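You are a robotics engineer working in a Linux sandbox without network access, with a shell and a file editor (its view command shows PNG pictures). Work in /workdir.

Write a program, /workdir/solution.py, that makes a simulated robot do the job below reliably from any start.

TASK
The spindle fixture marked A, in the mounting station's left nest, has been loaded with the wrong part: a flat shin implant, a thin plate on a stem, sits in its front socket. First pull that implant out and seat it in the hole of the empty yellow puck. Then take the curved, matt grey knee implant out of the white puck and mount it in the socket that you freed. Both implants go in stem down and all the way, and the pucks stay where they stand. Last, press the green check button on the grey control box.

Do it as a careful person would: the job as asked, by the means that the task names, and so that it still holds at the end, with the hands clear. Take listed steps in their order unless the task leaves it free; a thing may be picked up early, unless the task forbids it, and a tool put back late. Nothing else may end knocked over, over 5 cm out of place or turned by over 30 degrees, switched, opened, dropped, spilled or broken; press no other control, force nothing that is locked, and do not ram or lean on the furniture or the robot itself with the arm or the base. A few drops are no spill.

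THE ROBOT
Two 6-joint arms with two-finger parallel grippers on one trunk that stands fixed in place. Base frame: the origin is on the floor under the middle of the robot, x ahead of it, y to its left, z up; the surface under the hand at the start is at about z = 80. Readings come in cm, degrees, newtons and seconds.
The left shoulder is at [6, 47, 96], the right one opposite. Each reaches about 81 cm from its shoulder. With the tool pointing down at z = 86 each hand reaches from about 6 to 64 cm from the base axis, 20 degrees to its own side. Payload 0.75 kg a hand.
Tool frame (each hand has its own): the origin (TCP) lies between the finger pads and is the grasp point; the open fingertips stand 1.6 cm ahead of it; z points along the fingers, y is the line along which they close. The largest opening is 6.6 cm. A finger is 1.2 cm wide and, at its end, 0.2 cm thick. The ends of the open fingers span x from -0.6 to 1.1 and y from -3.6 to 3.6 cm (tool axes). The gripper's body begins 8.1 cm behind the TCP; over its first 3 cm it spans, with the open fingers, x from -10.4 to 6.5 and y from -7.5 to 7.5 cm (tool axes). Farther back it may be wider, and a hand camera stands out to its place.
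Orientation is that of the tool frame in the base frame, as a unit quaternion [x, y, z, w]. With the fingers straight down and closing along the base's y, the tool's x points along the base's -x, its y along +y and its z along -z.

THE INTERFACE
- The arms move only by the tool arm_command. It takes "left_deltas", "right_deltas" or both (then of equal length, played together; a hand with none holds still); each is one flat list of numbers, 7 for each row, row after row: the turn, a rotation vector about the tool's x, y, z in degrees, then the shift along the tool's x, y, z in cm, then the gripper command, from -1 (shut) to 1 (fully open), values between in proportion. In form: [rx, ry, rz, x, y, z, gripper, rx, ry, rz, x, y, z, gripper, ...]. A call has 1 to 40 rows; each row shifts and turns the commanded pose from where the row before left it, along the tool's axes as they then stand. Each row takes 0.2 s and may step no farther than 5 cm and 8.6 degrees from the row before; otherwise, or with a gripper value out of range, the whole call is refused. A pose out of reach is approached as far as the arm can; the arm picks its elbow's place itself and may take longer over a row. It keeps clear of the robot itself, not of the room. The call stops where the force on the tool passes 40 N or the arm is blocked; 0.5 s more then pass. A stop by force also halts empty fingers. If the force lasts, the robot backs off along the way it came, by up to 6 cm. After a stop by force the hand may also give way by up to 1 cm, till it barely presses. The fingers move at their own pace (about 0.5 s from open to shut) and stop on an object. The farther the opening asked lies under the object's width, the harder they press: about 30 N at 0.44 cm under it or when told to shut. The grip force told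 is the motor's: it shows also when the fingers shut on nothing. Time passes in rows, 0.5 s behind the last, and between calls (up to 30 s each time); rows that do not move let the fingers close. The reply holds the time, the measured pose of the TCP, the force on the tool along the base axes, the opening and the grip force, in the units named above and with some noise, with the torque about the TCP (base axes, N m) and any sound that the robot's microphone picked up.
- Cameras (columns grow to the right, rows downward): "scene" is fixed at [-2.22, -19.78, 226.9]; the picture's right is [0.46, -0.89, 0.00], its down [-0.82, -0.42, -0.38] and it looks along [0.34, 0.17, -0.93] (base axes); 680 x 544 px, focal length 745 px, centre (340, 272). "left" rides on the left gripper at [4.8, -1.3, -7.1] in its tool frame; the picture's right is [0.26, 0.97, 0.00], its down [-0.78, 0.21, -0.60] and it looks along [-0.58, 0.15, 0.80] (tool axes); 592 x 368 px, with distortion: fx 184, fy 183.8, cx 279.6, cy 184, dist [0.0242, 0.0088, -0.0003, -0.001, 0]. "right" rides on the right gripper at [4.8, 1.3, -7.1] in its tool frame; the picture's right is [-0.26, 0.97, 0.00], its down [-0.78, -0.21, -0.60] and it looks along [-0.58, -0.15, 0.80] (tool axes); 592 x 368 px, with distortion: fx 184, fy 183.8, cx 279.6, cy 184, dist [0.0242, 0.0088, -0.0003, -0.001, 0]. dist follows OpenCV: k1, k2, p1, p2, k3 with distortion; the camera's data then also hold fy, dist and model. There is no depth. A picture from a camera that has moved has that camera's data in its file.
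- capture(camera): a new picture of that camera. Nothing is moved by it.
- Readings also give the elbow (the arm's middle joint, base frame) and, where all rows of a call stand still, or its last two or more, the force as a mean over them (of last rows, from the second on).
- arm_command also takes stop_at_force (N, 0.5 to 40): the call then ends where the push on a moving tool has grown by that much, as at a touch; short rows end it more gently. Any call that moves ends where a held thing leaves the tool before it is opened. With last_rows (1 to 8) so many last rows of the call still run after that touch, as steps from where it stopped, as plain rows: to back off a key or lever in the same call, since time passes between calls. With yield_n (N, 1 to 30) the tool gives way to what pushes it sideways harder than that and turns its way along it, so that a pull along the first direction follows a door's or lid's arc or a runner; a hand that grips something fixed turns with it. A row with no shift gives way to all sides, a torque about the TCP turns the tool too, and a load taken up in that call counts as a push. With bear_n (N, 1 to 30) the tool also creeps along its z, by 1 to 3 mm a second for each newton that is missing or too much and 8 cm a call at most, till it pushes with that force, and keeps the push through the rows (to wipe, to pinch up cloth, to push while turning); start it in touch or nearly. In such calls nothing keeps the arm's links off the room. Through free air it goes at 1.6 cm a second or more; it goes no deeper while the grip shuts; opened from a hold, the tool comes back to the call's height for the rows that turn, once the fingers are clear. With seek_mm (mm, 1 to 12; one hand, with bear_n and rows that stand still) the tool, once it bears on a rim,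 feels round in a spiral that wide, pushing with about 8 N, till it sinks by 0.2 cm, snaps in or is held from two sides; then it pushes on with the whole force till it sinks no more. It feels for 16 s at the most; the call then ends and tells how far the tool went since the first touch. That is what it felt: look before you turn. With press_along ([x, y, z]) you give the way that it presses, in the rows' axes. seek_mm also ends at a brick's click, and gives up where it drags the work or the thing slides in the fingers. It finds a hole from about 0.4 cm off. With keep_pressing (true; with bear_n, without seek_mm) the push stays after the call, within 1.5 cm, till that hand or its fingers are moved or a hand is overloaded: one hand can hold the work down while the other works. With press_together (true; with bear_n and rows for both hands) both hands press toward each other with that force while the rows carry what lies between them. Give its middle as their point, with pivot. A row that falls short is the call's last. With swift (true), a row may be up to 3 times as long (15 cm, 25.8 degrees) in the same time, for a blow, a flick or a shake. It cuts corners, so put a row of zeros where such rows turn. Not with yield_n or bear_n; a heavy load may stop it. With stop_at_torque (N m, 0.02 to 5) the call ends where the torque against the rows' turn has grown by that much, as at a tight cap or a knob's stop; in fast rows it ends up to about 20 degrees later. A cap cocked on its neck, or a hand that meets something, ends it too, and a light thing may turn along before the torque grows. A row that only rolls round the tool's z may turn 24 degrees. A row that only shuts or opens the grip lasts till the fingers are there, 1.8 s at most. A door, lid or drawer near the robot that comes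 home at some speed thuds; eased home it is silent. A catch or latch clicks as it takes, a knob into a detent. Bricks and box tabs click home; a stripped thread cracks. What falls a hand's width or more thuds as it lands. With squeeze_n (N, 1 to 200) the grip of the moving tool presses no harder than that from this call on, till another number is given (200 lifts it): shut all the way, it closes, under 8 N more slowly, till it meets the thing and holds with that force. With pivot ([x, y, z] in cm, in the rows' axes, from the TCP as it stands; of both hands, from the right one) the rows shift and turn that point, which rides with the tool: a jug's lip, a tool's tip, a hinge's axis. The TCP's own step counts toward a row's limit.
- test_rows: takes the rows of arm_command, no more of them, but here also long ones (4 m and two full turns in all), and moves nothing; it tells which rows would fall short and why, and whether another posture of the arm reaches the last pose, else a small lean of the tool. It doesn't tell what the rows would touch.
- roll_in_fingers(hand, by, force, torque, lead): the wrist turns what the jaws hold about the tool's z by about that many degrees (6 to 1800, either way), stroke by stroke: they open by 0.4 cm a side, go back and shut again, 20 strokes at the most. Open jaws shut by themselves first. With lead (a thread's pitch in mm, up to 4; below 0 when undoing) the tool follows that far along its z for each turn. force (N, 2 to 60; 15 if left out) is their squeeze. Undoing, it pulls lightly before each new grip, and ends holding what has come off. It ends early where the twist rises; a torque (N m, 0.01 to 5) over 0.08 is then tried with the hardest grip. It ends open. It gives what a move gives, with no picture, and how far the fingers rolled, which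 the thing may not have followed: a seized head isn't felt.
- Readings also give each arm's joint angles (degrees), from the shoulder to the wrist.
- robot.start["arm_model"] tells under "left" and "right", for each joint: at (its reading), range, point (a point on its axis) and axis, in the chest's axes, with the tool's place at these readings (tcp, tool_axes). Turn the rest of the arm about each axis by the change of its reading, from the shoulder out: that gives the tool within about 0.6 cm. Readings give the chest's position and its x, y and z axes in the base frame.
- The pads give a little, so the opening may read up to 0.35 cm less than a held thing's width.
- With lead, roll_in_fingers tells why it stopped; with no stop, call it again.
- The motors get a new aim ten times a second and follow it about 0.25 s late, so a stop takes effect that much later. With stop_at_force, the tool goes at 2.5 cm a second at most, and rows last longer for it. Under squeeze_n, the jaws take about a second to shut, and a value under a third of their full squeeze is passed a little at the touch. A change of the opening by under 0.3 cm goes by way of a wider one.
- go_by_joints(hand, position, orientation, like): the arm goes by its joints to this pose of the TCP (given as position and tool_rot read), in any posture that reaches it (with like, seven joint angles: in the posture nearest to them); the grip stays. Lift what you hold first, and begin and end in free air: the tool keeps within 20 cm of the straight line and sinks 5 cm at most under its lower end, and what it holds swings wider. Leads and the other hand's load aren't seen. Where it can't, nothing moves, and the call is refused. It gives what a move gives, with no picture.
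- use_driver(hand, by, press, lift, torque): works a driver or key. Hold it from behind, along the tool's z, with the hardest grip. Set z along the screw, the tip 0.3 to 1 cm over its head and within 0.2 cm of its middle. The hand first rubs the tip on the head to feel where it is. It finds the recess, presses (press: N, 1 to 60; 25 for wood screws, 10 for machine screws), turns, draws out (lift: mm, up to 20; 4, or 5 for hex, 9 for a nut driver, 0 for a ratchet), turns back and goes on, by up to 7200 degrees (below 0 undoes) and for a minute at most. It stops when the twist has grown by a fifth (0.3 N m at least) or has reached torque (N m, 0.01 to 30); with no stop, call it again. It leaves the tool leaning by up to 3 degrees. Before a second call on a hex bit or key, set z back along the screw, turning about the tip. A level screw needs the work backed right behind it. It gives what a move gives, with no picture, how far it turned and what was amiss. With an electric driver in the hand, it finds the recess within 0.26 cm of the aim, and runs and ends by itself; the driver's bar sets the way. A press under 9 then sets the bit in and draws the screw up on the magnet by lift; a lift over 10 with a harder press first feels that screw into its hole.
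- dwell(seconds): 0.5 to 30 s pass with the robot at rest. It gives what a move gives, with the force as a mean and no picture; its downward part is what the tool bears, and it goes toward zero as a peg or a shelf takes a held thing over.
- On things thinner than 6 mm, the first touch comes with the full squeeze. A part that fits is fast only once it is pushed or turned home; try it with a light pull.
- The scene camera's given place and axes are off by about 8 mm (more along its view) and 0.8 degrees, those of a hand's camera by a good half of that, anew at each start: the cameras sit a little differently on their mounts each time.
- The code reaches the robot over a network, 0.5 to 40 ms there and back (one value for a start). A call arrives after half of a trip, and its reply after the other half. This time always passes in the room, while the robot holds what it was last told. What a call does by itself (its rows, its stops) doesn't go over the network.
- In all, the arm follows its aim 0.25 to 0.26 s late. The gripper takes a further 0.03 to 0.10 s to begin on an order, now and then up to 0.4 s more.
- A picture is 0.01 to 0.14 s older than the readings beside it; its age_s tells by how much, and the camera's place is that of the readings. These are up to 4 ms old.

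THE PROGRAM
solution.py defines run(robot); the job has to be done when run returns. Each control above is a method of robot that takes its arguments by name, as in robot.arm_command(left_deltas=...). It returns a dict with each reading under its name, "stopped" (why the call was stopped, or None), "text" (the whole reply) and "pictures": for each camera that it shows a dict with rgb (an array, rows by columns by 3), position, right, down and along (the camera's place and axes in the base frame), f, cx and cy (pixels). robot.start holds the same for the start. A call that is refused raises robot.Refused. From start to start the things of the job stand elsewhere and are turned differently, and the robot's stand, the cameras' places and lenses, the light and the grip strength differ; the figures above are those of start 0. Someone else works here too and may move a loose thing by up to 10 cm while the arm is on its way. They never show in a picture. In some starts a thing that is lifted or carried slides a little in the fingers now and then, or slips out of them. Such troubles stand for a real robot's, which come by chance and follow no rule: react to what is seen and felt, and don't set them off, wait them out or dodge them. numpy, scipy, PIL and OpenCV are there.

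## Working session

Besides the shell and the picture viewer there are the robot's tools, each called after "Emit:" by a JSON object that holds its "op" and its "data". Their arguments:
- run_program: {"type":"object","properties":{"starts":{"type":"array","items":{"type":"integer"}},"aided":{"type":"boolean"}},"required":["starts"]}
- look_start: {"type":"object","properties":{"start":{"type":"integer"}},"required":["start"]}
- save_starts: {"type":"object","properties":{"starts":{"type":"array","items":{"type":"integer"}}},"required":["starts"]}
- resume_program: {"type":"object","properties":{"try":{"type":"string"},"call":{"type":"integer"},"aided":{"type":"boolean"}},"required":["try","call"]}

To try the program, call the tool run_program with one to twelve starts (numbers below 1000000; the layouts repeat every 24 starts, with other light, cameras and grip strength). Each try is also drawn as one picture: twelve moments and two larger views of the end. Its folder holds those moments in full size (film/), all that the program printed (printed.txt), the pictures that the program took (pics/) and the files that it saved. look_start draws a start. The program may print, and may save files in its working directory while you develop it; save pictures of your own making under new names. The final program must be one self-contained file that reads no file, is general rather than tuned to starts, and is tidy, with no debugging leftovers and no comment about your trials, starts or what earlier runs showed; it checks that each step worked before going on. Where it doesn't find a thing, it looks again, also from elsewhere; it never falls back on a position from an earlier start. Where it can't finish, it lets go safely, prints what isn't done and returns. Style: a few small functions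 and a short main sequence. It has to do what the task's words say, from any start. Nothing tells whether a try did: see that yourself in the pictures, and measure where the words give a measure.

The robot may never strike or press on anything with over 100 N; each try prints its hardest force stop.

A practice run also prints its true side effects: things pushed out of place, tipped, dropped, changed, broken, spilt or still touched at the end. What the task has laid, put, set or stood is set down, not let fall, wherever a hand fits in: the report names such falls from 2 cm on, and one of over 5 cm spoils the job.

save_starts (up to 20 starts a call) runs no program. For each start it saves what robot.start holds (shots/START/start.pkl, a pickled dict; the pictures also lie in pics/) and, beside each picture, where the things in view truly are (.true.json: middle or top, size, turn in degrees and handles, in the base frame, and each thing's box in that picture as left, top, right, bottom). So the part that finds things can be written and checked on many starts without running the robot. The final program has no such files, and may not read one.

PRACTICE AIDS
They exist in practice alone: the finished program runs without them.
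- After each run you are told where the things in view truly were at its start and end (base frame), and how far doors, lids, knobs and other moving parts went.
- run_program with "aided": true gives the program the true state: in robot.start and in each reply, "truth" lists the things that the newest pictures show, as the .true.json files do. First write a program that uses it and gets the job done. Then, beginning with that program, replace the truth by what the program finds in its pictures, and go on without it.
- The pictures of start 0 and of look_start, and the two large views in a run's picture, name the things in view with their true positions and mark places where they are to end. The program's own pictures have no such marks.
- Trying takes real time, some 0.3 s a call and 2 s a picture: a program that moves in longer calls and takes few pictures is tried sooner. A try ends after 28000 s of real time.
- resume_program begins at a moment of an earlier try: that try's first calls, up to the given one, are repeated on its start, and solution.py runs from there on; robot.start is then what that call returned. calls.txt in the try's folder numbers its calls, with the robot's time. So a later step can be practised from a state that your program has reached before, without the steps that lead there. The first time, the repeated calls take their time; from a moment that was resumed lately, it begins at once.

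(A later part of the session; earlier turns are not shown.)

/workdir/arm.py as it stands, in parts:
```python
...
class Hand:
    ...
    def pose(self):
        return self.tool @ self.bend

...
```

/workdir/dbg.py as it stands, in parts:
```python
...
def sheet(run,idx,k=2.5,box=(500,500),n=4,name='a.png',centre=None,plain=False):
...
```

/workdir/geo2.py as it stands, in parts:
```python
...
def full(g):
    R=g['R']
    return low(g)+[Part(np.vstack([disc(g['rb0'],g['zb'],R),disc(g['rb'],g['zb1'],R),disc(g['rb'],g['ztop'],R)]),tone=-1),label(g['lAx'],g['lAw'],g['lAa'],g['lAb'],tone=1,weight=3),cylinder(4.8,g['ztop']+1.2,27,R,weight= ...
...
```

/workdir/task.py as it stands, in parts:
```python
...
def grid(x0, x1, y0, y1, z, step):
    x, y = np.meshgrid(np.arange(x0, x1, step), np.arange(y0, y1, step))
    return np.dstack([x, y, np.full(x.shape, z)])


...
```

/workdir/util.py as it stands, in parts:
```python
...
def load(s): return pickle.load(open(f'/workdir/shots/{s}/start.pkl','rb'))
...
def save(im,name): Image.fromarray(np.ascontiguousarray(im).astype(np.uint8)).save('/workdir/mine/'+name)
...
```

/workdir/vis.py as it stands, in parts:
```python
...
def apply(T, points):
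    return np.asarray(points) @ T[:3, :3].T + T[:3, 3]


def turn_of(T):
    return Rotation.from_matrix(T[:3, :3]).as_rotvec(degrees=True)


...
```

View /workdir/runs/014_start2/film.png

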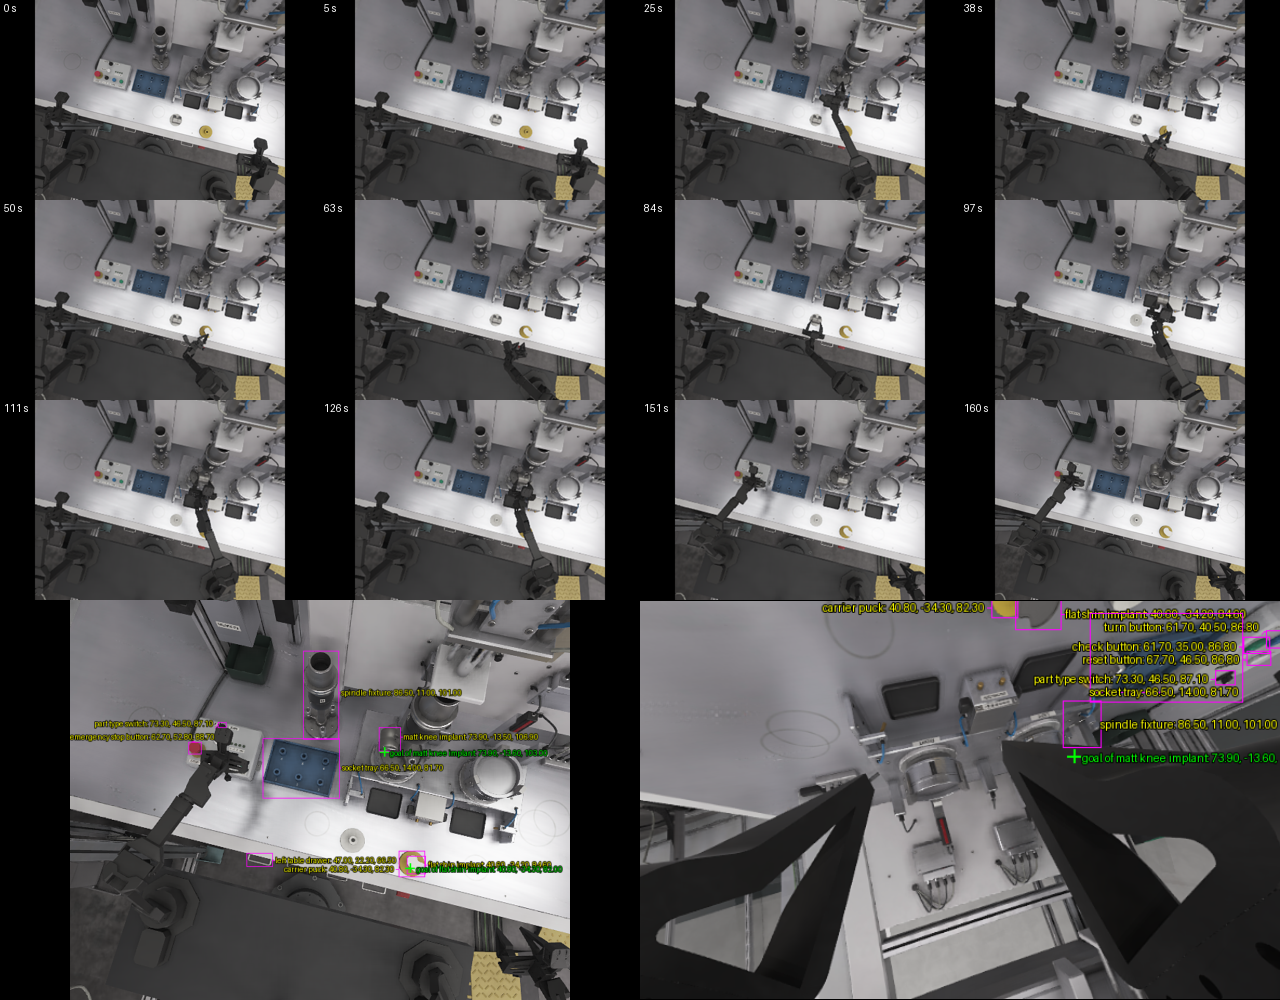

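```bash
cd /workdir && for s in 2 4; do echo == $s; grep  "put\|SEATED\|press\|!!\|yaw\|ADOPT" runs/014_start$s/dev.txt | cut -c1-130; done
```

```text
== 2
yaw -30 11.718443476545634 True
put [0 0 5] off [-0.34  2.67  1.52] [ 3.1 -1.5  4. ] # 28 t 40.2 [ 38.6 -31.4  95.6]  F [1 0 5] gap 0.51 q [ 59  20 135 -91  85  6
put [0.  0.  2.5] off [ 0.69  0.38 -0.34] [-0.1 -0.8  0.2] # 30 t 42.9 [ 38.  -33.5  91.6]  F [2 3 5] gap 0.51 q [ 58  26 136 -89 
put [0.  0.  1.3] off [0.09 0.08 0.23] [ 0.   0.1 -0.2] # 32 t 44.8 [ 37.4 -33.5  91.1]  F [4 5 5] gap 0.51 q [ 59  27 136 -87  85
put [0.  0.  0.5] off [ 0.03 -0.14 -0.04] [-0.3  0.8  0.2] # 34 t 46.7 [ 37.3 -33.6  90.2]  F [3 2 6] gap 0.51 q [ 59  29 137 -87 
put [0.  0.  0.5] off [-0.09  0.01 -0.1 ] [-0.2  0.4  0.2] # 36 t 48.4 [ 37.3 -33.4  90.1]  F [ -5 -10   8] gap 0.51 q [ 59  30 13
put [ 0.   0.  -0.7] off [ 0.06 -0.01  0.23] [ 0.3 -0.4  0.1] # 38 t 50.4 [ 37.4 -33.5  89.1]  F [-6 -8  9] gap 0.51 q [ 59  32 13
put [ 0.   0.  -1.5] off [0.07 0.07 0.02] [-0.  -0.5  0.4] # 40 t 52.5 [ 37.4 -33.4  88.1]  F [-5 -8  8] gap 0.51 q [ 59  35 134 -
put [ 0.   0.  -2.2] off [ 0.13 -0.04  0.19] [-0.6  0.2 -0.5] # 42 t 54.4 [ 37.4 -33.5  87.6]  F [ -7 -10  17] gap 0.51 q [ 59  36
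SEATED? [  0.07   0.05  -1.91  -0.9   -0.14 -42.92]
SEATED? [ -0.02   0.03  -2.63   1.22   0.46 -22.05]
put [-8.   0.   2.5] off [-1.04 -1.14 -1.37] [-1.3  4.4 -2. ] # 74 t 99.0 [ 57.6 -20.6 114.3]  F [-18 -12  -9] gap 5.99 q [ 39  13
put [-3.   0.   2.2] off [-0.19  0.22 -0.17] [ 0.1  0.3 -0.2] # 76 t 101.9 [ 62.9 -19.6 115. ]  F [-19 -13  -9] gap 5.99 q [ 35  2
put [-0.5  0.   2. ] off [-0.06  0.27 -0.12] [0.  0.7 0.4] # 78 t 104.1 [ 65.6 -19.5 114.8]  F [-23 -16 -11] gap 5.99 q [ 33  27  
put [0.  0.  1.3] off [-0.06  0.    0.26] [0.4 0.4 0. ] # 80 t 105.9 [ 66.1 -19.8 114.4]  F [3 2 4] gap 5.99 q [ 33  27  61 -53  3
put [0.  0.  0.5] off [-0.17  0.3  -0.27] [-1.   0.4 -0.3] # 82 t 108.5 [ 65.9 -19.3 113.1]  F [6 4 4] gap 5.99 q [ 33  28  63 -56
put [0.  0.  0.5] off [ 0.16  0.22 -0.43] [0.6 0.1 0.5] # 84 t 111.0 [ 66.2 -19.7 112.9]  F [24 18  2] gap 5.99 q [ 33  27  63 -56
put [0.  0.  0.5] off [-0.14  0.07 -0.48] [0.  0.3 0.2] # 86 t 113.3 [ 65.9 -19.7 112.9]  F [  0  -2 -12] gap 5.99 q [ 33  27  63 
put [ 0.   0.  -0.7] off [0.22 0.09 0.8 ] [-0.3 -0.9  0.6] # 88 t 115.6 [ 66.2 -19.6 112.9]  F [14 11 11] gap 5.99 q [ 33  27  64 
put [0.  0.  1.3] off [-0.04  0.11 -0.12] [-0.   0.3  0.2] # 90 t 118.1 [ 66.  -19.6 114. ]  F [-22 -16 -12] gap 6.0 q [ 33  27  6
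put [0.  0.  0.5] off [ 0.05  0.06 -0.13] [ 0.3 -0.2 -0.4] # 92 t 120.8 [ 66.1 -19.7 113.3]  F [24 16  2] gap 6.0 q [ 33  27  63 -
put [ 0.   0.  -0.7] off [ 0.16 -0.11 -0.08] [ 0.  -0.2  0.4] # 94 t 123.4 [ 66.2 -19.9 112.1]  F [24 19  0] gap 6.0 q [ 33  27  6
put [ 0.   0.  -1.5] off [ 0.03 -0.08  0.02] [-0.3 -0.3  0.2] # 96 t 125.9 [ 66.  -19.8 111.4]  F [1 1 0] gap 6.0 q [ 33  27  67 -
put [ 0.   0.  -2.8] off [0.03 0.04 0.36] [-0.1 -0.5  0.7] # 98 t 128.5 [ 66.  -19.7 110.4]  F [4 3 3] gap 6.0 q [ 33  27  69 -64 
SEATED? [ 0.06  0.06 -2.41 -0.13  0.64  1.55]
SEATED? [ 0.09 -0.02 -2.57 -0.28  0.42 -0.7 ]
press 4 # 111 t 150.9 [61.7 34.9 93.2] [ 0.4  -0.03  0.24  0.7  -0.36  0.51] F [ 4 -2  6] gap 0.0 q [ 15  27  82 -13  42  21]
press 2 # 113 t 152.5 [61.3 34.8 91.1] [-0.01  0.04  0.2  -0.49 -0.33 -0.27] F [ 4 -2  6] gap 0.0 q [ 15  27  85 -12  39  20]
press 0.8 # 115 t 154.3 [61.3 34.8 89.8] [-0.16  0.    0.02 -0.26 -0.45 -0.04] F [4 0 6] gap 0.0 q [ 15  28  87 -13  37  22]
   !! 116 arm_command ['heard: click']
press -1.5 # 117 t 156.5 [61.5 34.7 88.7] [ 0.04 -0.08  1.3  -0.11 -0.71 -0.2 ] F [-10   3  15] gap 0.0 q [ 15  30  87 -14  35  23
press 3 # 119 t 158.5 [61.5 34.8 91.3] [-0.08 -0.11 -0.7   0.64  0.42  0.18] F [ -2   0 -10] gap 0.0 q [ 15  28  84 -13  41  21]
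press 8 # 121 t 160.3 [61.5 34.8 96.8] [ 0.01 -0.17 -0.27  0.09  0.55 -0.05] F [ -2   0 -10] gap 0.0 q [ 15  25  78 -10  49  18]
== 4
yaw -30 14.570474129105559 False
yaw -40 12.031709117787974 False
yaw -20 17.0665627900347 False
yaw -50 9.524156525559702 True
put [0 0 5] off [-1.55  0.38 -0.48] [3.5 2.6 0.5] # 31 t 39.5 [ 32.7 -23.9  94.1]  F [-2 -9  4] gap 0.49 q [ 70  32 107 -62 107  5
put [0.  0.  2.5] off [0.13 0.11 0.08] [0.1 0.2 0.5] # 33 t 41.8 [ 33.7 -25.   92.2]  F [0 4 4] gap 0.49 q [ 68  36 108 -64 107  5
put [0.  0.  1.3] off [ 0.03  0.01 -0.06] [-0.3 -0.5 -0.2] # 35 t 43.7 [ 33.5 -25.   90.8]  F [ -3 -11   5] gap 0.49 q [ 69  39 10
put [0.  0.  0.5] off [0.03 0.03 0.1 ] [ 0.7 -0.2 -0.3] # 37 t 45.8 [ 33.4 -25.   90. ]  F [2 3 3] gap 0.49 q [ 69  39 108 -63 106
put [ 0.   0.  -0.7] off [ 0.01 -0.01  0.73] [-0.5  0.2 -0.3] # 39 t 48.0 [ 33.4 -24.9  89.5]  F [ -5 -12  18] gap 0.49 q [ 69  40
put [0.  0.  1.3] off [0.01 0.12 0.05] [ 0.2 -0.2 -0. ] # 41 t 50.2 [ 33.5 -24.9  90.9]  F [  5  12 -12] gap 0.49 q [ 69  38 108 -
put [0.  0.  0.5] off [ 0.12 -0.04  0.08] [ 0.2 -0.5  0.4] # 43 t 52.6 [ 33.4 -25.1  90.1]  F [3 4 3] gap 0.49 q [ 69  40 108 -63 
put [ 0.   0.  -0.7] off [-0.02 -0.13  0.75] [-0.7 -0.1  0.2] # 45 t 54.7 [ 33.3 -25.   89.5]  F [ -4 -12  19] gap 0.53 q [ 69  41
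put [0.15 0.   1.3 ] off [ 0.12 -0.02 -0.07] [ 0.1 -0.2  0.2] # 47 t 56.9 [ 33.5 -25.2  90.8]  F [  4  12 -10] gap 0.52 q [ 69  39
put [0.15 0.   0.5 ] off [ 0.1  -0.06 -0.  ] [0.6 0.  0.1] # 49 t 59.2 [ 33.5 -25.2  89.9]  F [ -5 -10   6] gap 0.52 q [ 68  40 10
put [ 0.15  0.   -0.7 ] off [ 0.03 -0.06  0.74] [-0.5 -0.8  0.2] # 51 t 61.1 [ 33.5 -25.   89.4]  F [ -7 -12  18] gap 0.52 q [ 68 
put [-0.15  0.    1.3 ] off [-0.01  0.   -0.04] [ 0.2  0.  -0.4] # 53 t 63.4 [ 33.3 -24.9  90.7]  F [  5   7 -10] gap 0.49 q [ 69 
put [-0.15  0.    0.5 ] off [ 0.01  0.03 -0.04] [0.2 0.2 0.8] # 55 t 65.7 [ 33.3 -24.8  89.9]  F [ 0 -3  5] gap 0.49 q [ 69  40 10
put [-0.15  0.   -0.7 ] off [-0.03  0.12  0.75] [ 0.4 -0.4  0.2] # 57 t 67.9 [ 33.4 -24.7  89.3]  F [ -8 -11  18] gap 0.49 q [ 69 
put [0.   0.15 1.3 ] off [-0.03  0.13 -0.  ] [-0.1 -0.6  0.2] # 59 t 70.0 [ 33.6 -24.7  90.7]  F [  4  12 -11] gap 0.49 q [ 68  39
put [0.   0.15 0.5 ] off [ 0.13 -0.04 -0.06] [ 0.1  0.1 -0.1] # 61 t 72.1 [ 33.6 -24.9  89.9]  F [-1 -1  4] gap 0.49 q [ 68  40 10
put [0.   0.15 0.5 ] off [-0.02  0.07  0.01] [-0.1  0.2 -0.1] # 63 t 73.8 [ 33.7 -24.7  90. ]  F [ -3 -12   4] gap 0.49 q [ 68  40
put [ 0.    0.15 -0.7 ] off [-0.1   0.07  0.73] [-0.  -0.1  0.5] # 65 t 75.8 [ 33.6 -24.7  89.4]  F [ -5 -11  17] gap 0.49 q [ 68 
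put [ 0.   -0.15  1.3 ] off [0.03 0.08 0.03] [-0.1  0.3  0.3] # 67 t 78.0 [ 33.3 -24.9  90.8]  F [  6  11 -11] gap 0.49 q [ 68  39
put [ 0.   -0.15  0.5 ] off [ 0.02 -0.03  0.17] [ 0.6 -0.8 -0.1] # 69 t 80.2 [ 33.2 -25.   90.1]  F [ -3 -12   6] gap 0.49 q [ 68 
put [ 0.   -0.15 -0.7 ] off [-0.06  0.02  0.76] [-0.1 -0.6 -0.3] # 71 t 82.1 [ 33.3 -24.9  89.3]  F [ -8 -13  19] gap 0.51 q [ 68 
put [0.3 0.  1.3] off [ 0.03  0.11 -0.1 ] [-0.6  0.4 -0. ] # 73 t 84.5 [ 33.7 -25.1  90.7]  F [  3  13 -10] gap 0.5 q [ 68  39 106
put [0.3 0.  0.5] off [-0.03 -0.04 -0.15] [ 1.  -0.3  0.3] # 75 t 86.6 [ 33.5 -25.2  89.8]  F [ 0 -3  4] gap 0.5 q [ 68  41 106 -6
put [ 0.3  0.  -0.7] off [0.01 0.06 0.1 ] [ 0.3 -0.5 -0.1] # 77 t 88.9 [ 33.7 -25.1  88.8]  F [-5 -9  6] gap 0.5 q [ 68  42 106 -6
put [ 0.3  0.  -1.5] off [ 0.02  0.11 -0.01] [ 0.5 -0.   0.2] # 79 t 90.7 [ 33.8 -25.1  88. ]  F [-4 -6  7] gap 0.5 q [ 68  43 106
put [ 0.3  0.  -2.2] off [ 0.04  0.04 -0.  ] [-0.3  0.1  0. ] # 81 t 92.3 [ 33.8 -25.1  87.3]  F [-4 -9  7] gap 0.5 q [ 68  45 105
SEATED? [  0.05  -0.01  -2.63  -1.07   0.11 -60.86]
SEATED? [  0.04   0.08  -2.53   0.19  -0.53 -48.66]
put [-8.   0.   2.5] off [ 0.51 -0.42 -0.3 ] [-1.3 -1.3 -1.2] # 111 t 134.4 [ 60.  -19.7 115.3]  F [-16 -10  -9] gap 5.98 q [ 38  
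put [-3.   0.   2.2] off [-0.25 -0.11 -0.16] [-0.3  1.7 -0.8] # 113 t 137.1 [ 64.6 -19.7 115. ]  F [-20 -12  -9] gap 5.98 q [ 34  
put [-0.5  0.   2. ] off [ 0.03  0.02 -0.04] [-0.1  0.2 -0.2] # 115 t 139.5 [ 67.2 -19.7 114.9]  F [-22 -13 -10] gap 5.98 q [ 32  
put [0.  0.  1.3] off [0.05 0.16 0.14] [ 0.2 -0.4  0.2] # 117 t 141.4 [ 67.7 -19.6 114.3]  F [2 3 4] gap 5.98 q [ 32  31  54 -49  
put [0.  0.  0.5] off [0.03 0.15 0.07] [ 0.4  0.  -0.1] # 119 t 143.8 [ 67.7 -19.6 113.5]  F [18 12  0] gap 5.98 q [ 32  31  55 -5
put [0.  0.  0.5] off [-0.03  0.08 -0.04] [0.2 0.3 0. ] # 121 t 145.9 [ 67.7 -19.7 113.4]  F [20 14  2] gap 5.98 q [ 32  31  55 -5
put [ 0.   0.  -0.7] off [-0.06 -0.   -0.42] [-0.1  0.5  0.3] # 123 t 148.3 [ 67.7 -19.7 111.8]  F [22 16  3] gap 5.98 q [ 32  31 
put [ 0.   0.  -1.5] off [-0.08  0.09  0.01] [-0.2  0.2  0.6] # 125 t 150.7 [ 67.6 -19.6 111.3]  F [21 12  2] gap 5.98 q [ 32  31 
put [ 0.   0.  -2.8] off [0.05 0.09 0.27] [-0.3 -0.8  0.7] # 127 t 153.4 [ 67.7 -19.6 110.4]  F [4 1 5] gap 5.98 q [ 32  31  62 -5
SEATED? [-0.08  0.02 -2.56  0.64 -1.06 -3.78]
SEATED? [ 0.03  0.03 -3.34  0.66 -0.49  2.05]
press 4 # 140 t 175.5 [62.  36.2 93.4] [ 0.18 -0.18  0.43 -0.89 -0.38 -0.82] F [ 4 -1  7] gap 0.0 q [13 26 82 -5 43 21]
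press 2 # 142 t 177.0 [61.9 36.4 91. ] [ 0.09  0.03  0.01 -0.28 -0.69 -0.15] F [5 1 6] gap 0.0 q [13 28 85 -7 39 23]
press 0.8 # 144 t 178.7 [61.9 36.4 89.7] [ 0.04 -0.08 -0.12  0.49  0.33  0.04] F [0 1 4] gap 0.0 q [13 29 85 -8 39 24]
   !! 145 arm_command ['heard: click']
```

```bash
cd /workdir && python - <<'E'
import pickle
L=pickle.load(open('runs/014_start4/log.pkl','rb'))
print(type(L[20]['truth']), L[20]['truth'] if not isinstance(L[20]['truth'],list) else [ (t['name'],t.get('centre',t.get('top')),t.get('yaw'),t.get('tilt'),t.get('foot_top_z')) for t in L[20]['truth']])
print([k for k in L[20]['truth'][0]] if isinstance(L[20]['truth'],list) else '')
E
grep  "put\|SEATED\|press\|!!\|yaw\|ADOPT" runs/014_start1/dev.txt | cut -c1-110 | tail -42
```

```text
<class 'list'> [('flat shin implant', [34.3, -26.9, 88.4], -140.0, 0, [85.8, 91.0]), ('yellow puck socket', [34.4, -26.9, 82.0], 111.0, None, None), ('matt knee implant', [44.0, -11.0, 85.9], -90.0, 0, [82.0, 89.8]), ('check button', [61.7, 35.0, 86.8], None, None, None), ('carrier puck', [34.4, -26.9, 82.3], 111.0, 0, [80.0, 84.6]), ('carrier puck', [44.0, -11.0, 82.3], -90.0, 0, [80.0, 84.6]), ('middle table drawer', [47.0, -24.3, 66.5], None, None, None), ('catch tray', [60.5, -20.0, 80.7], -90.0, 0, [80.0, 81.4]), ('catch tray', [60.5, -52.0, 80.7], -90.0, 0, [80.0, 81.4]), ('emergency stop button', [62.7, 52.8, 88.7], None, None, None), ('left turning nest', [75.0, -19.0, 95.9], None, None, None), ('nest selector switch', [62.0, 46.5, 87.1], None, None, None), ('turn button', [61.7, 40.5, 86.8], None, None, None)]
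['name', 'centre', 'size', 'yaw', 'tilt', 'foot_top_z']
SEATED? [ -0.05   0.03  -2.65   1.05   0.38 -21.71]
put [-8.   0.   2.5] off [0.51 0.1  1.15] [ 0.1 -2.2  0.5] # 92 t 117.5 [ 60.2 -19.1 116.1]  F [-16 -12 -10] g
put [-3.   0.   2.2] off [ 0.14 -0.24 -0.28] [-0.1  0.5 -0.1] # 94 t 120.6 [ 65.1 -19.3 114.6]  F [-22 -13 -10
put [-0.5  0.   2. ] off [ 0.1  -0.06  0.08] [-0.6  0.4 -1. ] # 96 t 122.7 [ 67.6 -19.  114.7]  F [-25 -16 -13
put [0.  0.  1.3] off [0.16 0.22 0.53] [ 0.9 -1.   0.3] # 98 t 125.2 [ 68.  -19.  114.4]  F [17 13  3] gap 5.9
put [0.  0.  0.5] off [ 0.03 -0.18 -0.01] [-0.4 -0.1 -0.3] # 100 t 128.0 [ 68.  -19.2 113. ]  F [5 3 4] gap 5.
put [0.  0.  0.5] off [-0.08  0.12 -0.26] [0.5 0.3 0.2] # 102 t 130.2 [ 67.9 -19.  112.8]  F [ 2  1 -6] gap 5.
put [0.  0.  0.5] off [-0.36  0.73 -0.24] [0.9 0.1 1.1] # 104 t 132.3 [ 67.6 -18.5 112.8]  F [-11  -9  -5] gap
put [ 0.   0.  -0.7] off [0.06 0.13 0.74] [ 0.3 -0.6 -0.4] # 106 t 134.9 [ 68.  -19.  112.7]  F [8 7 8] gap 5.
put [0.  0.  1.3] off [-0.02 -0.09 -0.28] [-0.6  0.2 -1.1] # 108 t 136.8 [ 67.9 -19.1 113.6]  F [-21 -14 -12] 
put [0.  0.  0.5] off [ 0.33  0.18 -0.02] [ 0.8 -0.3  0.9] # 110 t 139.6 [ 68.3 -19.  113.1]  F [24 16  2] gap
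    ADOPTED
put [0.  0.  0.5] off [-0.83 -0.04 -0.  ] [-0.2  8.9 -1.7] # 112 t 141.8 [ 68.  -19.  113.4]  F [ -4  -4 -12] 
put [0.  0.  0.5] off [-0.34  0.69 -0.7 ] [0.5 0.6 2.6] # 114 t 145.4 [ 67.5 -18.5 112.3]  F [22 15 -3] gap 5.
put [ 0.   0.  -0.7] off [-0.21 -0.15  0.4 ] [-0.5  0.2 -2.2] # 116 t 148.2 [ 67.6 -19.1 112.3]  F [-6 -7 -1] 
put [0.15 0.   1.3 ] off [ 0.03  0.05 -0.47] [ 0.6 -0.1  2.7] # 118 t 150.9 [ 68.  -19.2 113.4]  F [ -1   1 -1
put [0.15 0.   0.5 ] off [-0.24 -0.17  0.43] [-0.5  0.4 -1.6] # 120 t 153.7 [ 67.8 -19.1 113.4]  F [-19 -14  -
put [0.15 0.   0.5 ] off [ 0.1   0.31 -0.06] [ 1.3 -0.3  1.8] # 122 t 156.5 [ 68.  -19.  112.9]  F [21 14 -2] 
put [0.15 0.   0.5 ] off [-0.05 -0.17  0.1 ] [-0.7  0.1 -2.3] # 124 t 159.2 [ 67.9 -19.  113.2]  F [-12 -10  -
put [ 0.15  0.   -0.7 ] off [0.09 0.26 0.46] [ 1.3 -0.7  2.2] # 126 t 162.1 [ 68.  -19.1 112.3]  F [19 14  0] 
put [-0.15  0.    1.3 ] off [-0.14 -0.06 -0.14] [-1.   0.3 -2.4] # 128 t 164.5 [ 67.6 -19.  113.7]  F [-18 -14
put [-0.15  0.    0.5 ] off [ 0.07  0.19 -0.28] [ 1.  -0.4  1.9] # 130 t 167.2 [ 67.7 -19.1 112.7]  F [23 16 -
put [-0.15  0.    0.5 ] off [ 0.01 -0.2   0.23] [-0.1  0.5 -0.2] # 132 t 169.7 [ 67.8 -19.2 113.4]  F [-20 -14
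put [-0.15  0.    0.5 ] off [ 0.07 -0.11  0.1 ] [-0.5 -0.2 -2.4] # 134 t 171.9 [ 67.7 -19.  113.2]  F [4 3 4] 
put [-0.15  0.   -0.7 ] off [-0.    0.18  0.42] [ 1.1 -0.9  2.4] # 136 t 174.8 [ 67.5 -19.1 112.2]  F [21 15  
put [0.   0.15 1.3 ] off [-0.12 -0.26  0.02] [-0.4  0.3 -2. ] # 138 t 177.1 [ 67.7 -19.1 113.9]  F [-19 -15  -
put [0.   0.15 0.5 ] off [ 0.03  0.2  -0.61] [0.1 0.3 1.8] # 140 t 179.5 [ 67.9 -18.9 112.4]  F [23 16 -2] gap
put [0.   0.15 0.5 ] off [-0.03  0.02  0.36] [-0.6 -0.  -1.1] # 142 t 182.3 [ 67.8 -18.8 113.4]  F [-19 -15  -
put [ 0.    0.15 -0.7 ] off [0.12 0.1  0.47] [ 0.4 -0.5  1.4] # 144 t 185.3 [ 67.8 -18.9 112.2]  F [20 14 -1] 
put [ 0.   -0.15  1.3 ] off [ 0.15 -0.08  0.25] [ 0.4 -0.3 -0.2] # 146 t 187.7 [ 67.9 -19.4 114. ]  F [  0  -1
put [ 0.   -0.15  0.5 ] off [-0.14 -0.02  0.21] [-0.1  0.2 -0.4] # 148 t 190.6 [ 67.7 -19.3 113.3]  F [20 13  
put [ 0.   -0.15  0.5 ] off [-0.04 -0.02 -0.03] [-0.4  0.  -1.5] # 150 t 193.1 [ 67.8 -19.1 113. ]  F [2 2 4] 
put [ 0.   -0.15 -0.7 ] off [ 0.05 -0.19  0.46] [-0.4  0.  -0. ] # 152 t 195.7 [ 67.8 -19.4 112.3]  F [21 15  
put [0.3 0.  1.3] off [0.12 0.17 0.11] [ 0.5 -0.8  2. ] # 154 t 198.2 [ 68.2 -19.1 113.9]  F [-20 -14  -7] gap
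put [0.3 0.  0.5] off [-0.05 -0.2   0.33] [-0.2 -0.4 -1.3] # 156 t 200.4 [ 68.  -19.2 113.4]  F [-6 -6 -1] gap
put [0.3 0.  0.5] off [0.08 0.03 0.1 ] [0.2 0.1 1.1] # 158 t 203.0 [ 68.2 -19.1 113.1]  F [20 14  0] gap 5.96 
put [ 0.3  0.  -0.7] off [-0.04  0.08  0.51] [ 0.1 -0.3  0.2] # 160 t 205.8 [ 68.1 -19.1 112.3]  F [8 4 7] gap
put [-0.3  0.   1.3] off [ 0.03 -0.2  -0.17] [-0.2  0.1 -0.6] # 162 t 208.6 [ 67.6 -19.2 113.6]  F [  2   0 -1
put [-0.3  0.   0.5] off [-0.03  0.21 -0.31] [-0.  -0.6  1.1] # 164 t 210.7 [ 67.4 -18.9 112.7]  F [22 14 -1] 
put [-0.3  0.   0.5] off [-0.09 -0.11  0.07] [-0.7  0.4 -1.9] # 166 t 213.1 [ 67.5 -19.  113.2]  F [-20 -15  -
put [-0.3  0.   0.5] off [ 0.09  0.23 -0.13] [0.7 0.  1.9] # 168 t 215.6 [ 67.6 -19.  112.9]  F [21 15 -2] gap
put [-0.3  0.  -0.7] off [-0.14 -0.09  0.4 ] [-0.9  0.  -2. ] # 170 t 218.3 [ 67.4 -19.  112.2]  F [6 2 5] gap
```

```bash
cd /workdir && cat > an2.py <<'E'
from dbg import *
import sys
def rel(run):
    L=pickle.load(open(f'runs/{run}/log.pkl','rb')); out={}
    for i,l in enumerate(L):
        f=l.get('fits',[])
        if len(f)<2 or not l['truth']: continue
        H,I=f[-2],f[-1]
        if len(I[0])!=3 or l['gap']>6.3 or 1<l['gap']<5.5: continue
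        name='flat shin implant' if l['gap']<1 else 'matt knee implant'
        th={t['name']:t for t in l['truth']}
        hn='fixture A socket 1' if H[1][2,3]>95 else 'yellow puck socket' if l['gap']<1 else None
        if hn=='fixture A socket 1' and hn not in th: continue
        if name not in th or (hn and hn not in th): continue
        hp=np.array(th[hn]['top'])+[0,0,2.6] if hn else None
        if hp is None: continue
        mid=apply(I[1],[-0.15,0,2.6] if l['gap']<1 else [0,0,3.9])
        est=mid-H[1][:3,3]; tr=np.array(th[name]['centre'])-hp
        yaw=turn_of(I[1])[2]; R=pose(turn=[0,0,yaw])[:3,:3]
        out.setdefault((name[5:9],hn[:7]),[]).append(np.r_[i,tr[2]-(2.6 if l['gap']<1 else 3.9),(est-tr)@R,yaw-th[name]['yaw']-90,np.degrees(np.arccos(I[1][2,2])),th[name]['tilt'],H[2],I[2]])
    return out
if __name__=='__main__':
  for run in sys.argv[1:]:
    for k,v in rel(run).items():
        v=np.array(v); print(run,k,len(v),'mean',v[:,2:].mean(0),'sd',v[:,2:6].std(0))
E
python an2.py 014_start1 014_start2 014_start4; python - <<'E'
from an2 import *
print(np.array(rel('014_start1')[('knee','fixture')])[:22])
E
```

```text
014_start1 ('shin', 'fixture') 1 mean [0.13 0.   0.02 0.31 1.71 2.   0.71 0.75] sd [0. 0. 0. 0.]
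014_start1 ('shin', 'yellow ') 18 mean [0.13 0.03 0.02 0.22 0.8  0.67 0.81 0.68] sd [0.04 0.03 0.03 0.27]
014_start1 ('knee', 'fixture') 40 mean [-0.2  -0.03 -0.18 -1.55  0.96  7.5   0.72  0.68] sd [0.14 0.06 0.14 1.03]
014_start2 ('shin', 'fixture') 1 mean [ 0.2  -0.02 -0.01  0.34  2.69  2.    0.68  0.84] sd [0. 0. 0. 0.]
014_start2 ('shin', 'yellow ') 8 mean [0.01 0.03 0.06 0.72 0.89 0.88 0.77 0.72] sd [0.18 0.05 0.13 0.23]
014_start2 ('knee', 'fixture') 2 mean [ 0.09 -0.01  0.06 -0.11  2.7   2.    0.69  0.7 ] sd [0.01 0.04 0.   0.37]
014_start4 ('shin', 'fixture') 1 mean [ 0.15 -0.04  0.09  0.05  3.08  2.    0.75  0.73] sd [0. 0. 0. 0.]
014_start4 ('shin', 'yellow ') 26 mean [ 0.18  0.04  0.04 -0.32  0.71  0.81  0.77  0.75] sd [0.05 0.03 0.04 0.28]
014_start4 ('knee', 'fixture') 1 mean [ 0.09  0.01  0.07 -0.37  0.97  2.    0.71  0.76] sd [0. 0. 0. 0.]
[[41.    3.5   0.05  0.02  0.13 -0.8   2.29  3.    0.76  0.77]
 [42.    1.9   0.08 -0.02  0.03 -0.3   0.63  1.    0.7   0.76]
 [43.    2.    0.03 -0.02  0.08 -1.08  0.7   1.    0.71  0.62]
 [44.    1.8   0.08 -0.04  0.03 -0.81  1.43  2.    0.74  0.54]
 [45.    0.4   0.01 -0.07  0.09 -1.64  0.35  1.    0.72  0.67]
 [46.    0.2   0.03 -0.02  0.04 -0.93  0.58  1.    0.74  0.67]
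 [47.    0.2   0.06 -0.03  0.06  0.01  0.92  1.    0.73  0.71]
 [48.    0.    0.01  0.01  0.04 -0.58  0.76  2.    0.75  0.66]
 [49.    1.    0.   -0.05  0.02 -1.15  0.61  1.    0.72  0.59]
 [50.    0.4   0.    0.03  0.08 -0.23  0.85  2.    0.73  0.6 ]
 [51.    0.7  -0.22 -0.14 -0.25 -2.81  8.85  1.    0.74  0.72]
 [52.    0.   -0.22 -0.02 -0.2  -0.53  0.56  9.    0.72  0.74]
 [53.    0.   -0.31 -0.12 -0.3  -3.25  0.56 10.    0.71  0.64]
 [54.    1.1  -0.23  0.04 -0.27 -0.09  0.49 10.    0.73  0.63]
 [55.    1.2  -0.37 -0.14 -0.27 -2.77  0.58 10.    0.73  0.62]
 [56.    0.7  -0.29  0.03 -0.26 -1.25  1.37 10.    0.72  0.71]
 [57.    0.9  -0.29 -0.13 -0.3  -3.41  0.69 10.    0.71  0.6 ]
 [58.    0.   -0.31 -0.03 -0.24 -0.88  1.59 10.    0.71  0.76]
 [59.    1.5  -0.26 -0.1  -0.34 -3.46  1.12 10.    0.72  0.63]
 [60.    0.5  -0.21  0.03 -0.28 -1.12  1.03 10.    0.72  0.72]
 [61.    1.   -0.34  0.02 -0.27 -1.17  0.33  9.    0.71  0.77]
 [62.    0.9  -0.29 -0.08 -0.3  -3.35  0.67 10.    0.71  0.65]]
```

```bash
cd /workdir && python - <<'E'
import pickle,numpy as np
np.set_printoptions(suppress=True, linewidth=250, precision=2,formatter={'float':lambda v:f'{v:5.2f}'})
C=pickle.load(open('runs/014_start1/ctrl.pkl','rb'))
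K=[c for c in C if 5.5<c['gap']<6.3]
for c in K[3:30]:
    print('T' if c['touching'] else ' ','wanted',(c['want']-c['before'])[:4],'err',(c['q']-c['want']),'trail',(c['aim']-c['q']),'lead',c['lead'][:,1],c['lead'][:,2])
E
```

```text
  wanted [-0.00 -11.94 -8.14 11.47] err [-0.01 -0.38  0.79 -0.42 -0.34  0.35] trail [ 0.27 -2.10 -0.97 -0.15  0.32  0.06] lead [-2.48 -0.38] [-0.17  0.19]
  wanted [-22.49 -0.70 -17.79 13.24] err [-0.09  0.09 -0.14 -0.16  0.17  0.07] trail [-0.09 -0.33 -0.59 -0.11 -0.68  0.09] lead [-2.22 -0.25] [-0.73 -0.09]
  wanted [-3.28  6.21 -8.94  4.22] err [ 0.11 -0.02  0.29 -0.46 -0.04  0.60] trail [-0.23 -0.29 -0.92  0.30 -0.59 -0.48] lead [-2.25 -0.31] [-0.63 -0.04]
  wanted [-3.57  9.21 -13.17  8.54] err [-0.10  0.37 -0.24  0.28  0.35 -0.33] trail [-0.10 -0.66 -0.60 -0.11 -0.18  0.03] lead [-2.24 -0.29] [-0.84 -0.14]
  wanted [-1.26  5.12 -8.28  3.06] err [-0.06  0.60 -1.34  1.28  0.59 -1.34] trail [-0.07 -1.15  0.67 -1.31 -0.67  1.27] lead [-2.37 -0.55] [-0.67 -0.06]
  wanted [-0.61 -0.20  2.14 -0.76] err [ 0.12  0.13 -0.75 -0.41  0.15  0.70] trail [-0.20 -2.71  1.16 -0.67 -1.08  0.57] lead [-2.58 -0.97] [ 0.27  0.41]
  wanted [ 0.05  0.16  1.53 -0.80] err [-0.09 -0.28  0.85 -1.16 -0.64  1.22] trail [-0.07 -0.73  0.08  0.37 -0.39 -0.45] lead [-2.67 -1.01] [ 0.53  0.93]
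  wanted [-0.02 -0.05  0.02  0.50] err [-0.02  0.12 -0.12  0.88  0.21 -0.70] trail [-0.05 -2.69  0.35 -0.86 -1.25  0.89] lead [-2.57 -0.82] [ 0.23  0.34]
  wanted [ 0.07  0.16 -0.57 -0.37] err [ 0.54 -0.17  0.53 -0.00 -0.15  0.54] trail [-0.10 -0.70 -0.29 -0.28 -0.46  0.15] lead [-2.65 -0.86] [ 0.23  0.34]
T wanted [-0.28  0.45  1.15 -2.58] err [ 0.08 -0.16 -0.66 -0.26 -0.06  0.51] trail [-0.44 -0.59  0.81 -0.02 -0.44 -0.02] lead [-2.60 -0.74] [-0.14  0.16]
  wanted [-0.24  0.17 -3.17  3.99] err [ 0.10  0.04  0.55 -0.67 -0.02  1.02] trail [-0.46 -0.79 -0.68  0.38 -0.48 -0.71] lead [-2.60 -0.74] [-0.14  0.16]
  wanted [-0.41 -0.86  2.62 -0.62] err [-0.17  0.76 -1.24  0.82  0.08 -0.84] trail [-0.26 -3.37  1.20 -0.87 -1.21  0.98] lead [-2.61 -0.77] [-0.52 -0.04]
  wanted [ 0.48 -0.05 -0.22 -0.60] err [-0.05  0.11 -0.55  0.19 -0.01 -0.11] trail [ 0.14 -3.25  0.46 -0.82 -0.51  0.84] lead [-3.14 -1.04] [-0.08  0.83]
  wanted [ 0.06 -3.18 11.76 -23.54] err [ 0.18  0.08  0.43  0.10 -0.69 -0.16] trail [-0.06 -3.22  0.59 -0.86 -0.49  0.88] lead [-3.14 -1.04] [ 0.30  1.02]
T wanted [ 0.26  1.01 -0.30 -2.82] err [-0.01 -0.62  0.45 -0.83 -0.42  0.96] trail [ 0.13 -0.45 -0.31 -0.00  0.14 -0.13] lead [-3.20 -1.07] [ 0.15  0.72]
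  wanted [-0.99 -0.58 -1.95  4.35] err [-0.23 -0.19  0.89  0.50 -0.40 -0.61] trail [-0.06 -3.01 -0.74 -0.70 -0.29  0.56] lead [-3.20 -1.07] [ 0.15  0.72]
  wanted [ 1.13  1.35 -1.72 -0.58] err [ 0.03 -0.41  0.25 -0.64 -0.25  0.80] trail [ 0.17 -0.59 -0.72 -0.36  0.12  0.25] lead [-3.06 -1.00] [-0.48  0.41]
  wanted [-0.65 -0.24  1.52 -1.94] err [ 0.02  0.16 -0.29  0.64  0.09 -0.16] trail [-0.16 -3.08  0.62 -1.20 -0.42  1.21] lead [-2.92 -0.72] [-0.65  0.32]
  wanted [ 0.66  0.63 -1.39  0.87] err [-0.12 -0.22  0.17 -0.26 -0.56  0.49] trail [ 0.29 -0.55 -0.71 -0.29  0.57 -0.06] lead [-3.03 -0.77] [-0.54  0.53]
T wanted [-0.88 -0.67  3.70 -4.15] err [ 0.17  0.08 -0.85  0.88  0.78 -0.80] trail [-0.29 -3.04  1.31 -1.80 -0.97  1.78] lead [-2.95 -0.62] [-0.66  0.47]
  wanted [ 1.02  0.19 -3.79  5.61] err [ 0.30  0.14  0.12 -0.45  0.41  0.31] trail [-0.04 -0.75 -0.78  0.08 -0.01 -0.23] lead [-2.95 -0.62] [-0.66  0.47]
  wanted [-1.07 -1.05  3.28 -2.79] err [ 0.03  0.18  0.10 -0.10  0.26  0.56] trail [-0.25 -3.18  0.32 -0.65 -0.60  0.32] lead [-3.00 -0.71] [-0.75  0.43]
  wanted [ 0.74  0.81 -2.18  1.89] err [-0.20 -0.08 -0.29  0.46 -0.10 -0.56] trail [ 0.24 -0.69 -0.49 -0.48  0.12  0.23] lead [-3.13 -0.78] [-0.78  0.35]
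  wanted [ 0.16  0.02  0.78 -1.92] err [ 0.03  0.16 -0.57  0.56  0.19 -0.54] trail [ 0.15 -0.88  1.03 -1.40 -0.68  1.22] lead [-3.10 -0.72] [-0.58  0.46]
T wanted [-0.88 -0.91  3.91 -3.52] err [ 0.04 -0.43  0.25 -0.58  0.05  0.65] trail [-0.22 -2.67  0.61 -0.66 -0.67  0.42] lead [-3.10 -0.72] [-0.38  0.86]
  wanted [ 0.90  1.66 -6.52  7.84] err [-0.03 -0.35  0.76 -0.63 -0.14  0.91] trail [ 0.19 -0.37 -1.14  0.09  0.16 -0.66] lead [-3.10 -0.72] [-0.38  0.86]
  wanted [-0.62 -0.47  2.55 -2.57] err [-0.06  0.27  0.56 -0.79 -0.42  0.86] trail [-0.11 -3.25  0.03 -0.22 -0.16 -0.12] lead [-2.98 -0.47] [-0.91  0.59]
```

```bash
cd /workdir && grep -B7 -A6 ADOPT runs/014_start1/dev.txt | cut -c1-150; python -c "
from dbg import *
sheet('014_start1',[36,44,50,51,52,54],k=2.6,box=(640,560),n=3,centre=[3.0,0,4.2])"
```

```text
put [0.  0.  1.3] off [-0.02 -0.09 -0.28] [-0.6  0.2 -1.1] # 108 t 136.8 [ 67.9 -19.1 113.6]  F [-21 -14 -12] gap 5.96 q [ 33  33  52 -53  42  56]
  fit 50 fixture [ 70.41 -19.06 105.32] [-0.  -0.  -0.1] 0.73
    slip [-0.    0.02 -0.02  0.12  0.34 -0.2 ] 0.6 | slid [-0.94 -0.26 -0.31 -1.26  9.85 -0.19] 0.56
  fit 50 knee [ 70.73 -18.88 105.8 ] [ 0.8 -0.4  0.8] 0.6
put [0.  0.  0.5] off [ 0.33  0.18 -0.02] [ 0.8 -0.3  0.9] # 110 t 139.6 [ 68.3 -19.  113.1]  F [24 16  2] gap 5.96 q [ 32  33  54 -53  40  56]
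  fit 51 fixture [ 70.43 -19.02 105.32] [-0.  -0.1 -0.1] 0.74
    slip [ 0.   -0.15 -0.05 -1.12  0.59 -1.  ] 0.51 | slid [-0.92 -0.05 -0.3  -0.38  9.47 -1.93] 0.72
    ADOPTED
  fit 51 knee [ 69.6  -19.06 105.82] [-0.2  8.8 -1.8] 0.72
put [0.  0.  0.5] off [-0.83 -0.04 -0.  ] [-0.2  8.9 -1.7] # 112 t 141.8 [ 68.  -19.  113.4]  F [ -4  -4 -12] gap 5.96 q [ 33  33  53 -53  41  56]
  fit 52 fixture [ 70.44 -19.03 105.34] [-0.1 -0.2 -0.1] 0.72
    slip [ 0.02  0.1   0.11  0.74 -0.75  1.28] 0.74 | slid [ 0.3   0.12  0.17  0.81 -2.52  1.62] 0.78
  fit 52 knee [ 70.1  -18.33 105.14] [0.4 0.4 2.5] 0.74
put [0.  0.  0.5] off [-0.34  0.69 -0.7 ] [0.5 0.6 2.6] # 114 t 145.4 [ 67.5 -18.5 112.3]  F [22 15 -3] gap 5.96 q [ 33  30  65 -76  32  79]
```

View /workdir/mine/a.png

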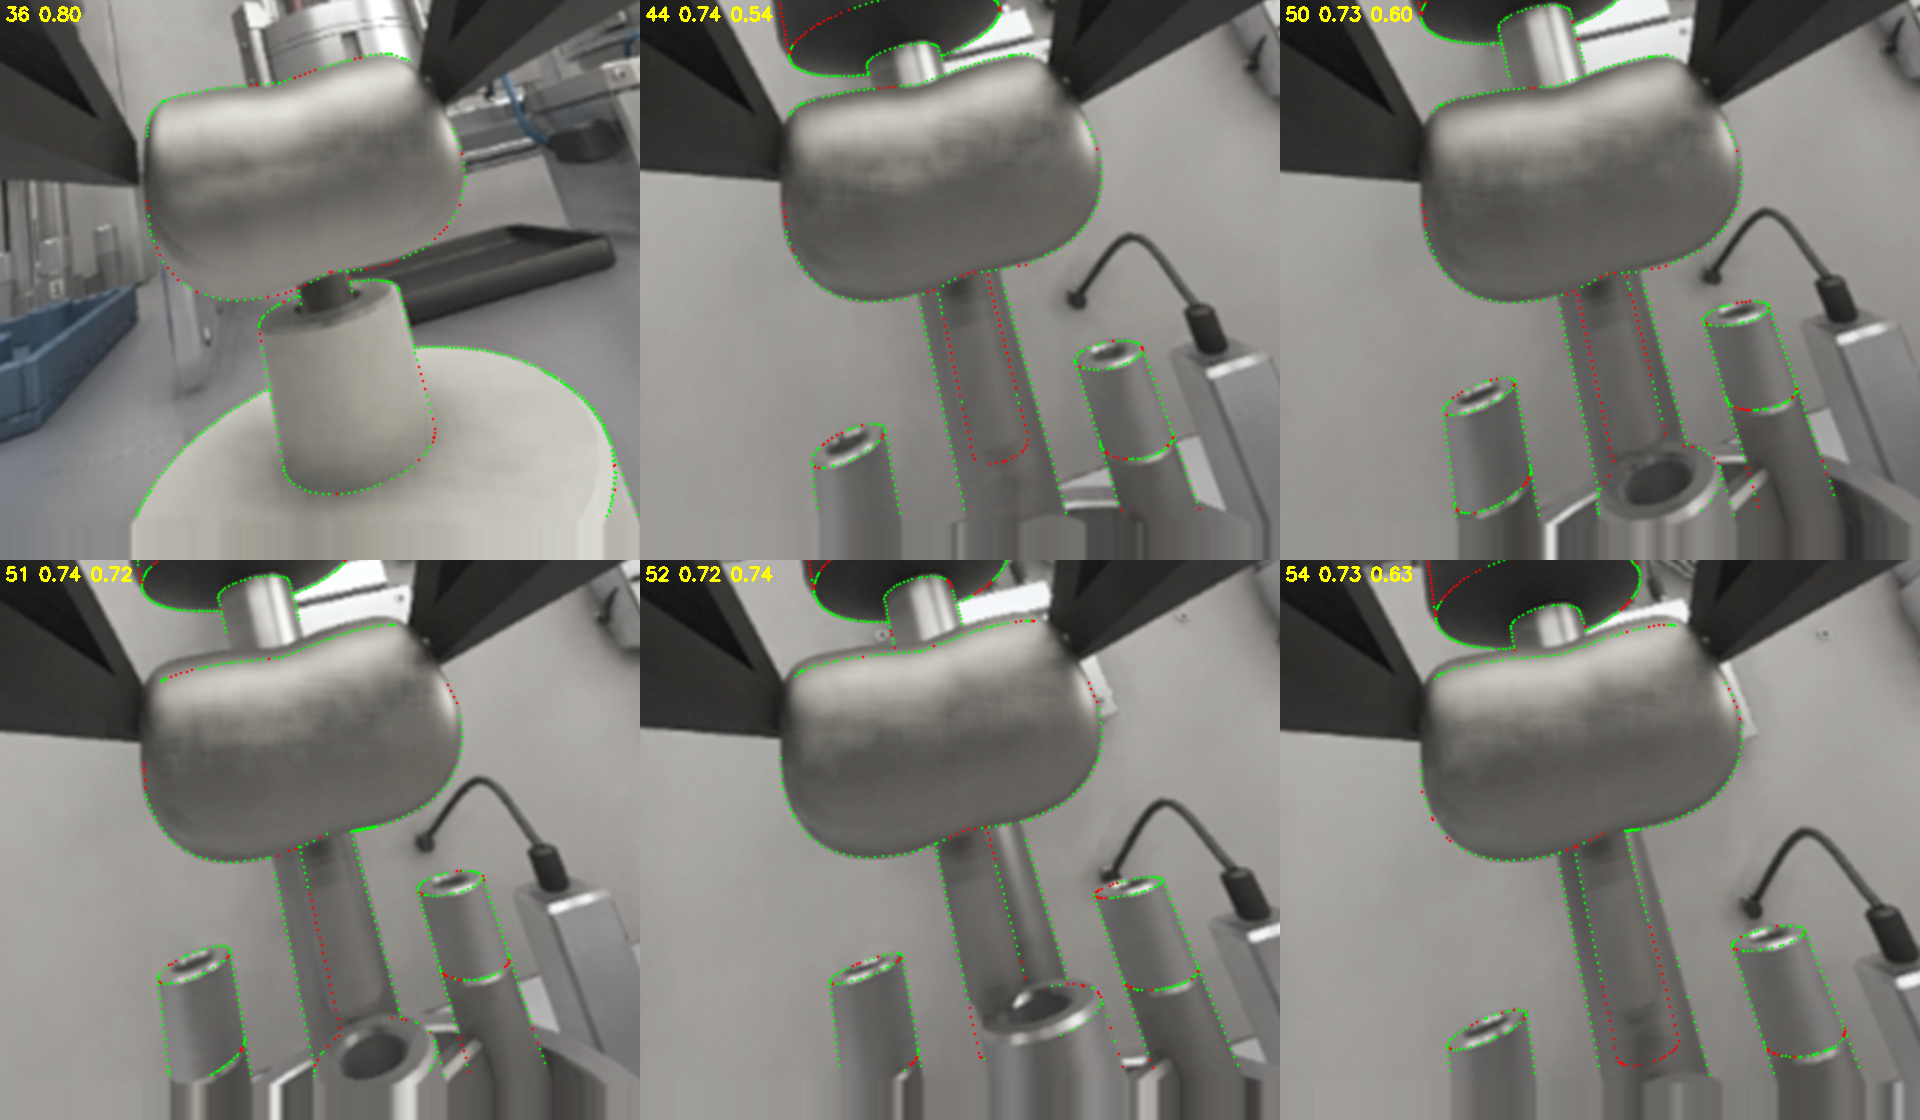

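```bash
cd /workdir && cat > an3.py <<'E'
import pickle,numpy as np,glob,sys
import matplotlib; matplotlib.use('Agg')
import matplotlib.pyplot as plt
fig,ax=plt.subplots(6,len(sys.argv)-1,figsize=(17,12),squeeze=False)
for k,r in enumerate(sys.argv[1:]):
    C=[c for c in pickle.load(open(f'runs/{r}/ctrl.pkl','rb'))]
    for i,c in enumerate(C):
        for j in range(6):
            d=c['q'][j]-c['before'][j]; t=c['aim'][j]-c['q'][j]
            col='r' if c['turn'][j]>0 else 'b' if c['turn'][j]<0 else 'k'
            ax[j,k].plot(i,t,'x' if c['touching'] else 'o',color=col,ms=5 if abs(d)>0.5 else 2)
        if 5.5<c['gap']<6.3 or 0.3<c['gap']<0.8: [ax[j,k].axvspan(i-.5,i+.5,color='y' if c['gap']>3 else 'g',alpha=.12,lw=0) for j in range(6)]
    for j in range(6): ax[j,k].grid()
plt.tight_layout(); plt.savefig('mine/a.png',dpi=90)
E
python an3.py 014_start1 014_start2 014_start4
```

```text
Traceback (most recent call last):
  File "/workdir/an3.py", line 2, in <module>
    import matplotlib; matplotlib.use('Agg')
    ^^^^^^^^^^^^^^^^^
ModuleNotFoundError: No module named 'matplotlib'
```

```bash
cd /workdir && cat > an3.py <<'E'
import pickle,sys
from util import *
rows=[]
for j in range(6):
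    ims=[]
    for k,r in enumerate(sys.argv[1:]):
        C=[c for c in pickle.load(open(f'runs/{r}/ctrl.pkl','rb')) if c['side']=='right']
        im=np.full((180,len(C)*8+10,3),255,np.uint8); mid=-1.5 if j==1 else 0; Y=lambda t:int(90-(t-mid)*40)
        for i,c in enumerate(C):
            if 5.5<c['gap']<6.3 or 0.3<c['gap']<0.8: im[:,i*8+1:i*8+9]=(255,255,200) if c['gap']>3 else (215,255,215)
        for t in range(-4,3): cv2.line(im,(0,Y(t)),(2000,Y(t)),(0,0,0) if t==0 else (190,190,190))
        for i,c in enumerate(C):
            d=c['q'][j]-c['before'][j]; t=c['aim'][j]-c['q'][j]
            col=(255,0,0) if c['turn'][j]>0 else (0,0,255) if c['turn'][j]<0 else (0,0,0)
            cv2.circle(im,(i*8+5,Y(t)),4 if abs(d)>0.5 else 2,col,1 if c['touching'] else -1)
        im[-2:]=0; im[:,-2:]=0; ims.append(im)
    rows.append(np.hstack(ims))
save(np.vstack(rows),'a.png')
E
python an3.py 014_start1 014_start2 014_start4
```

```text
(no output)
```

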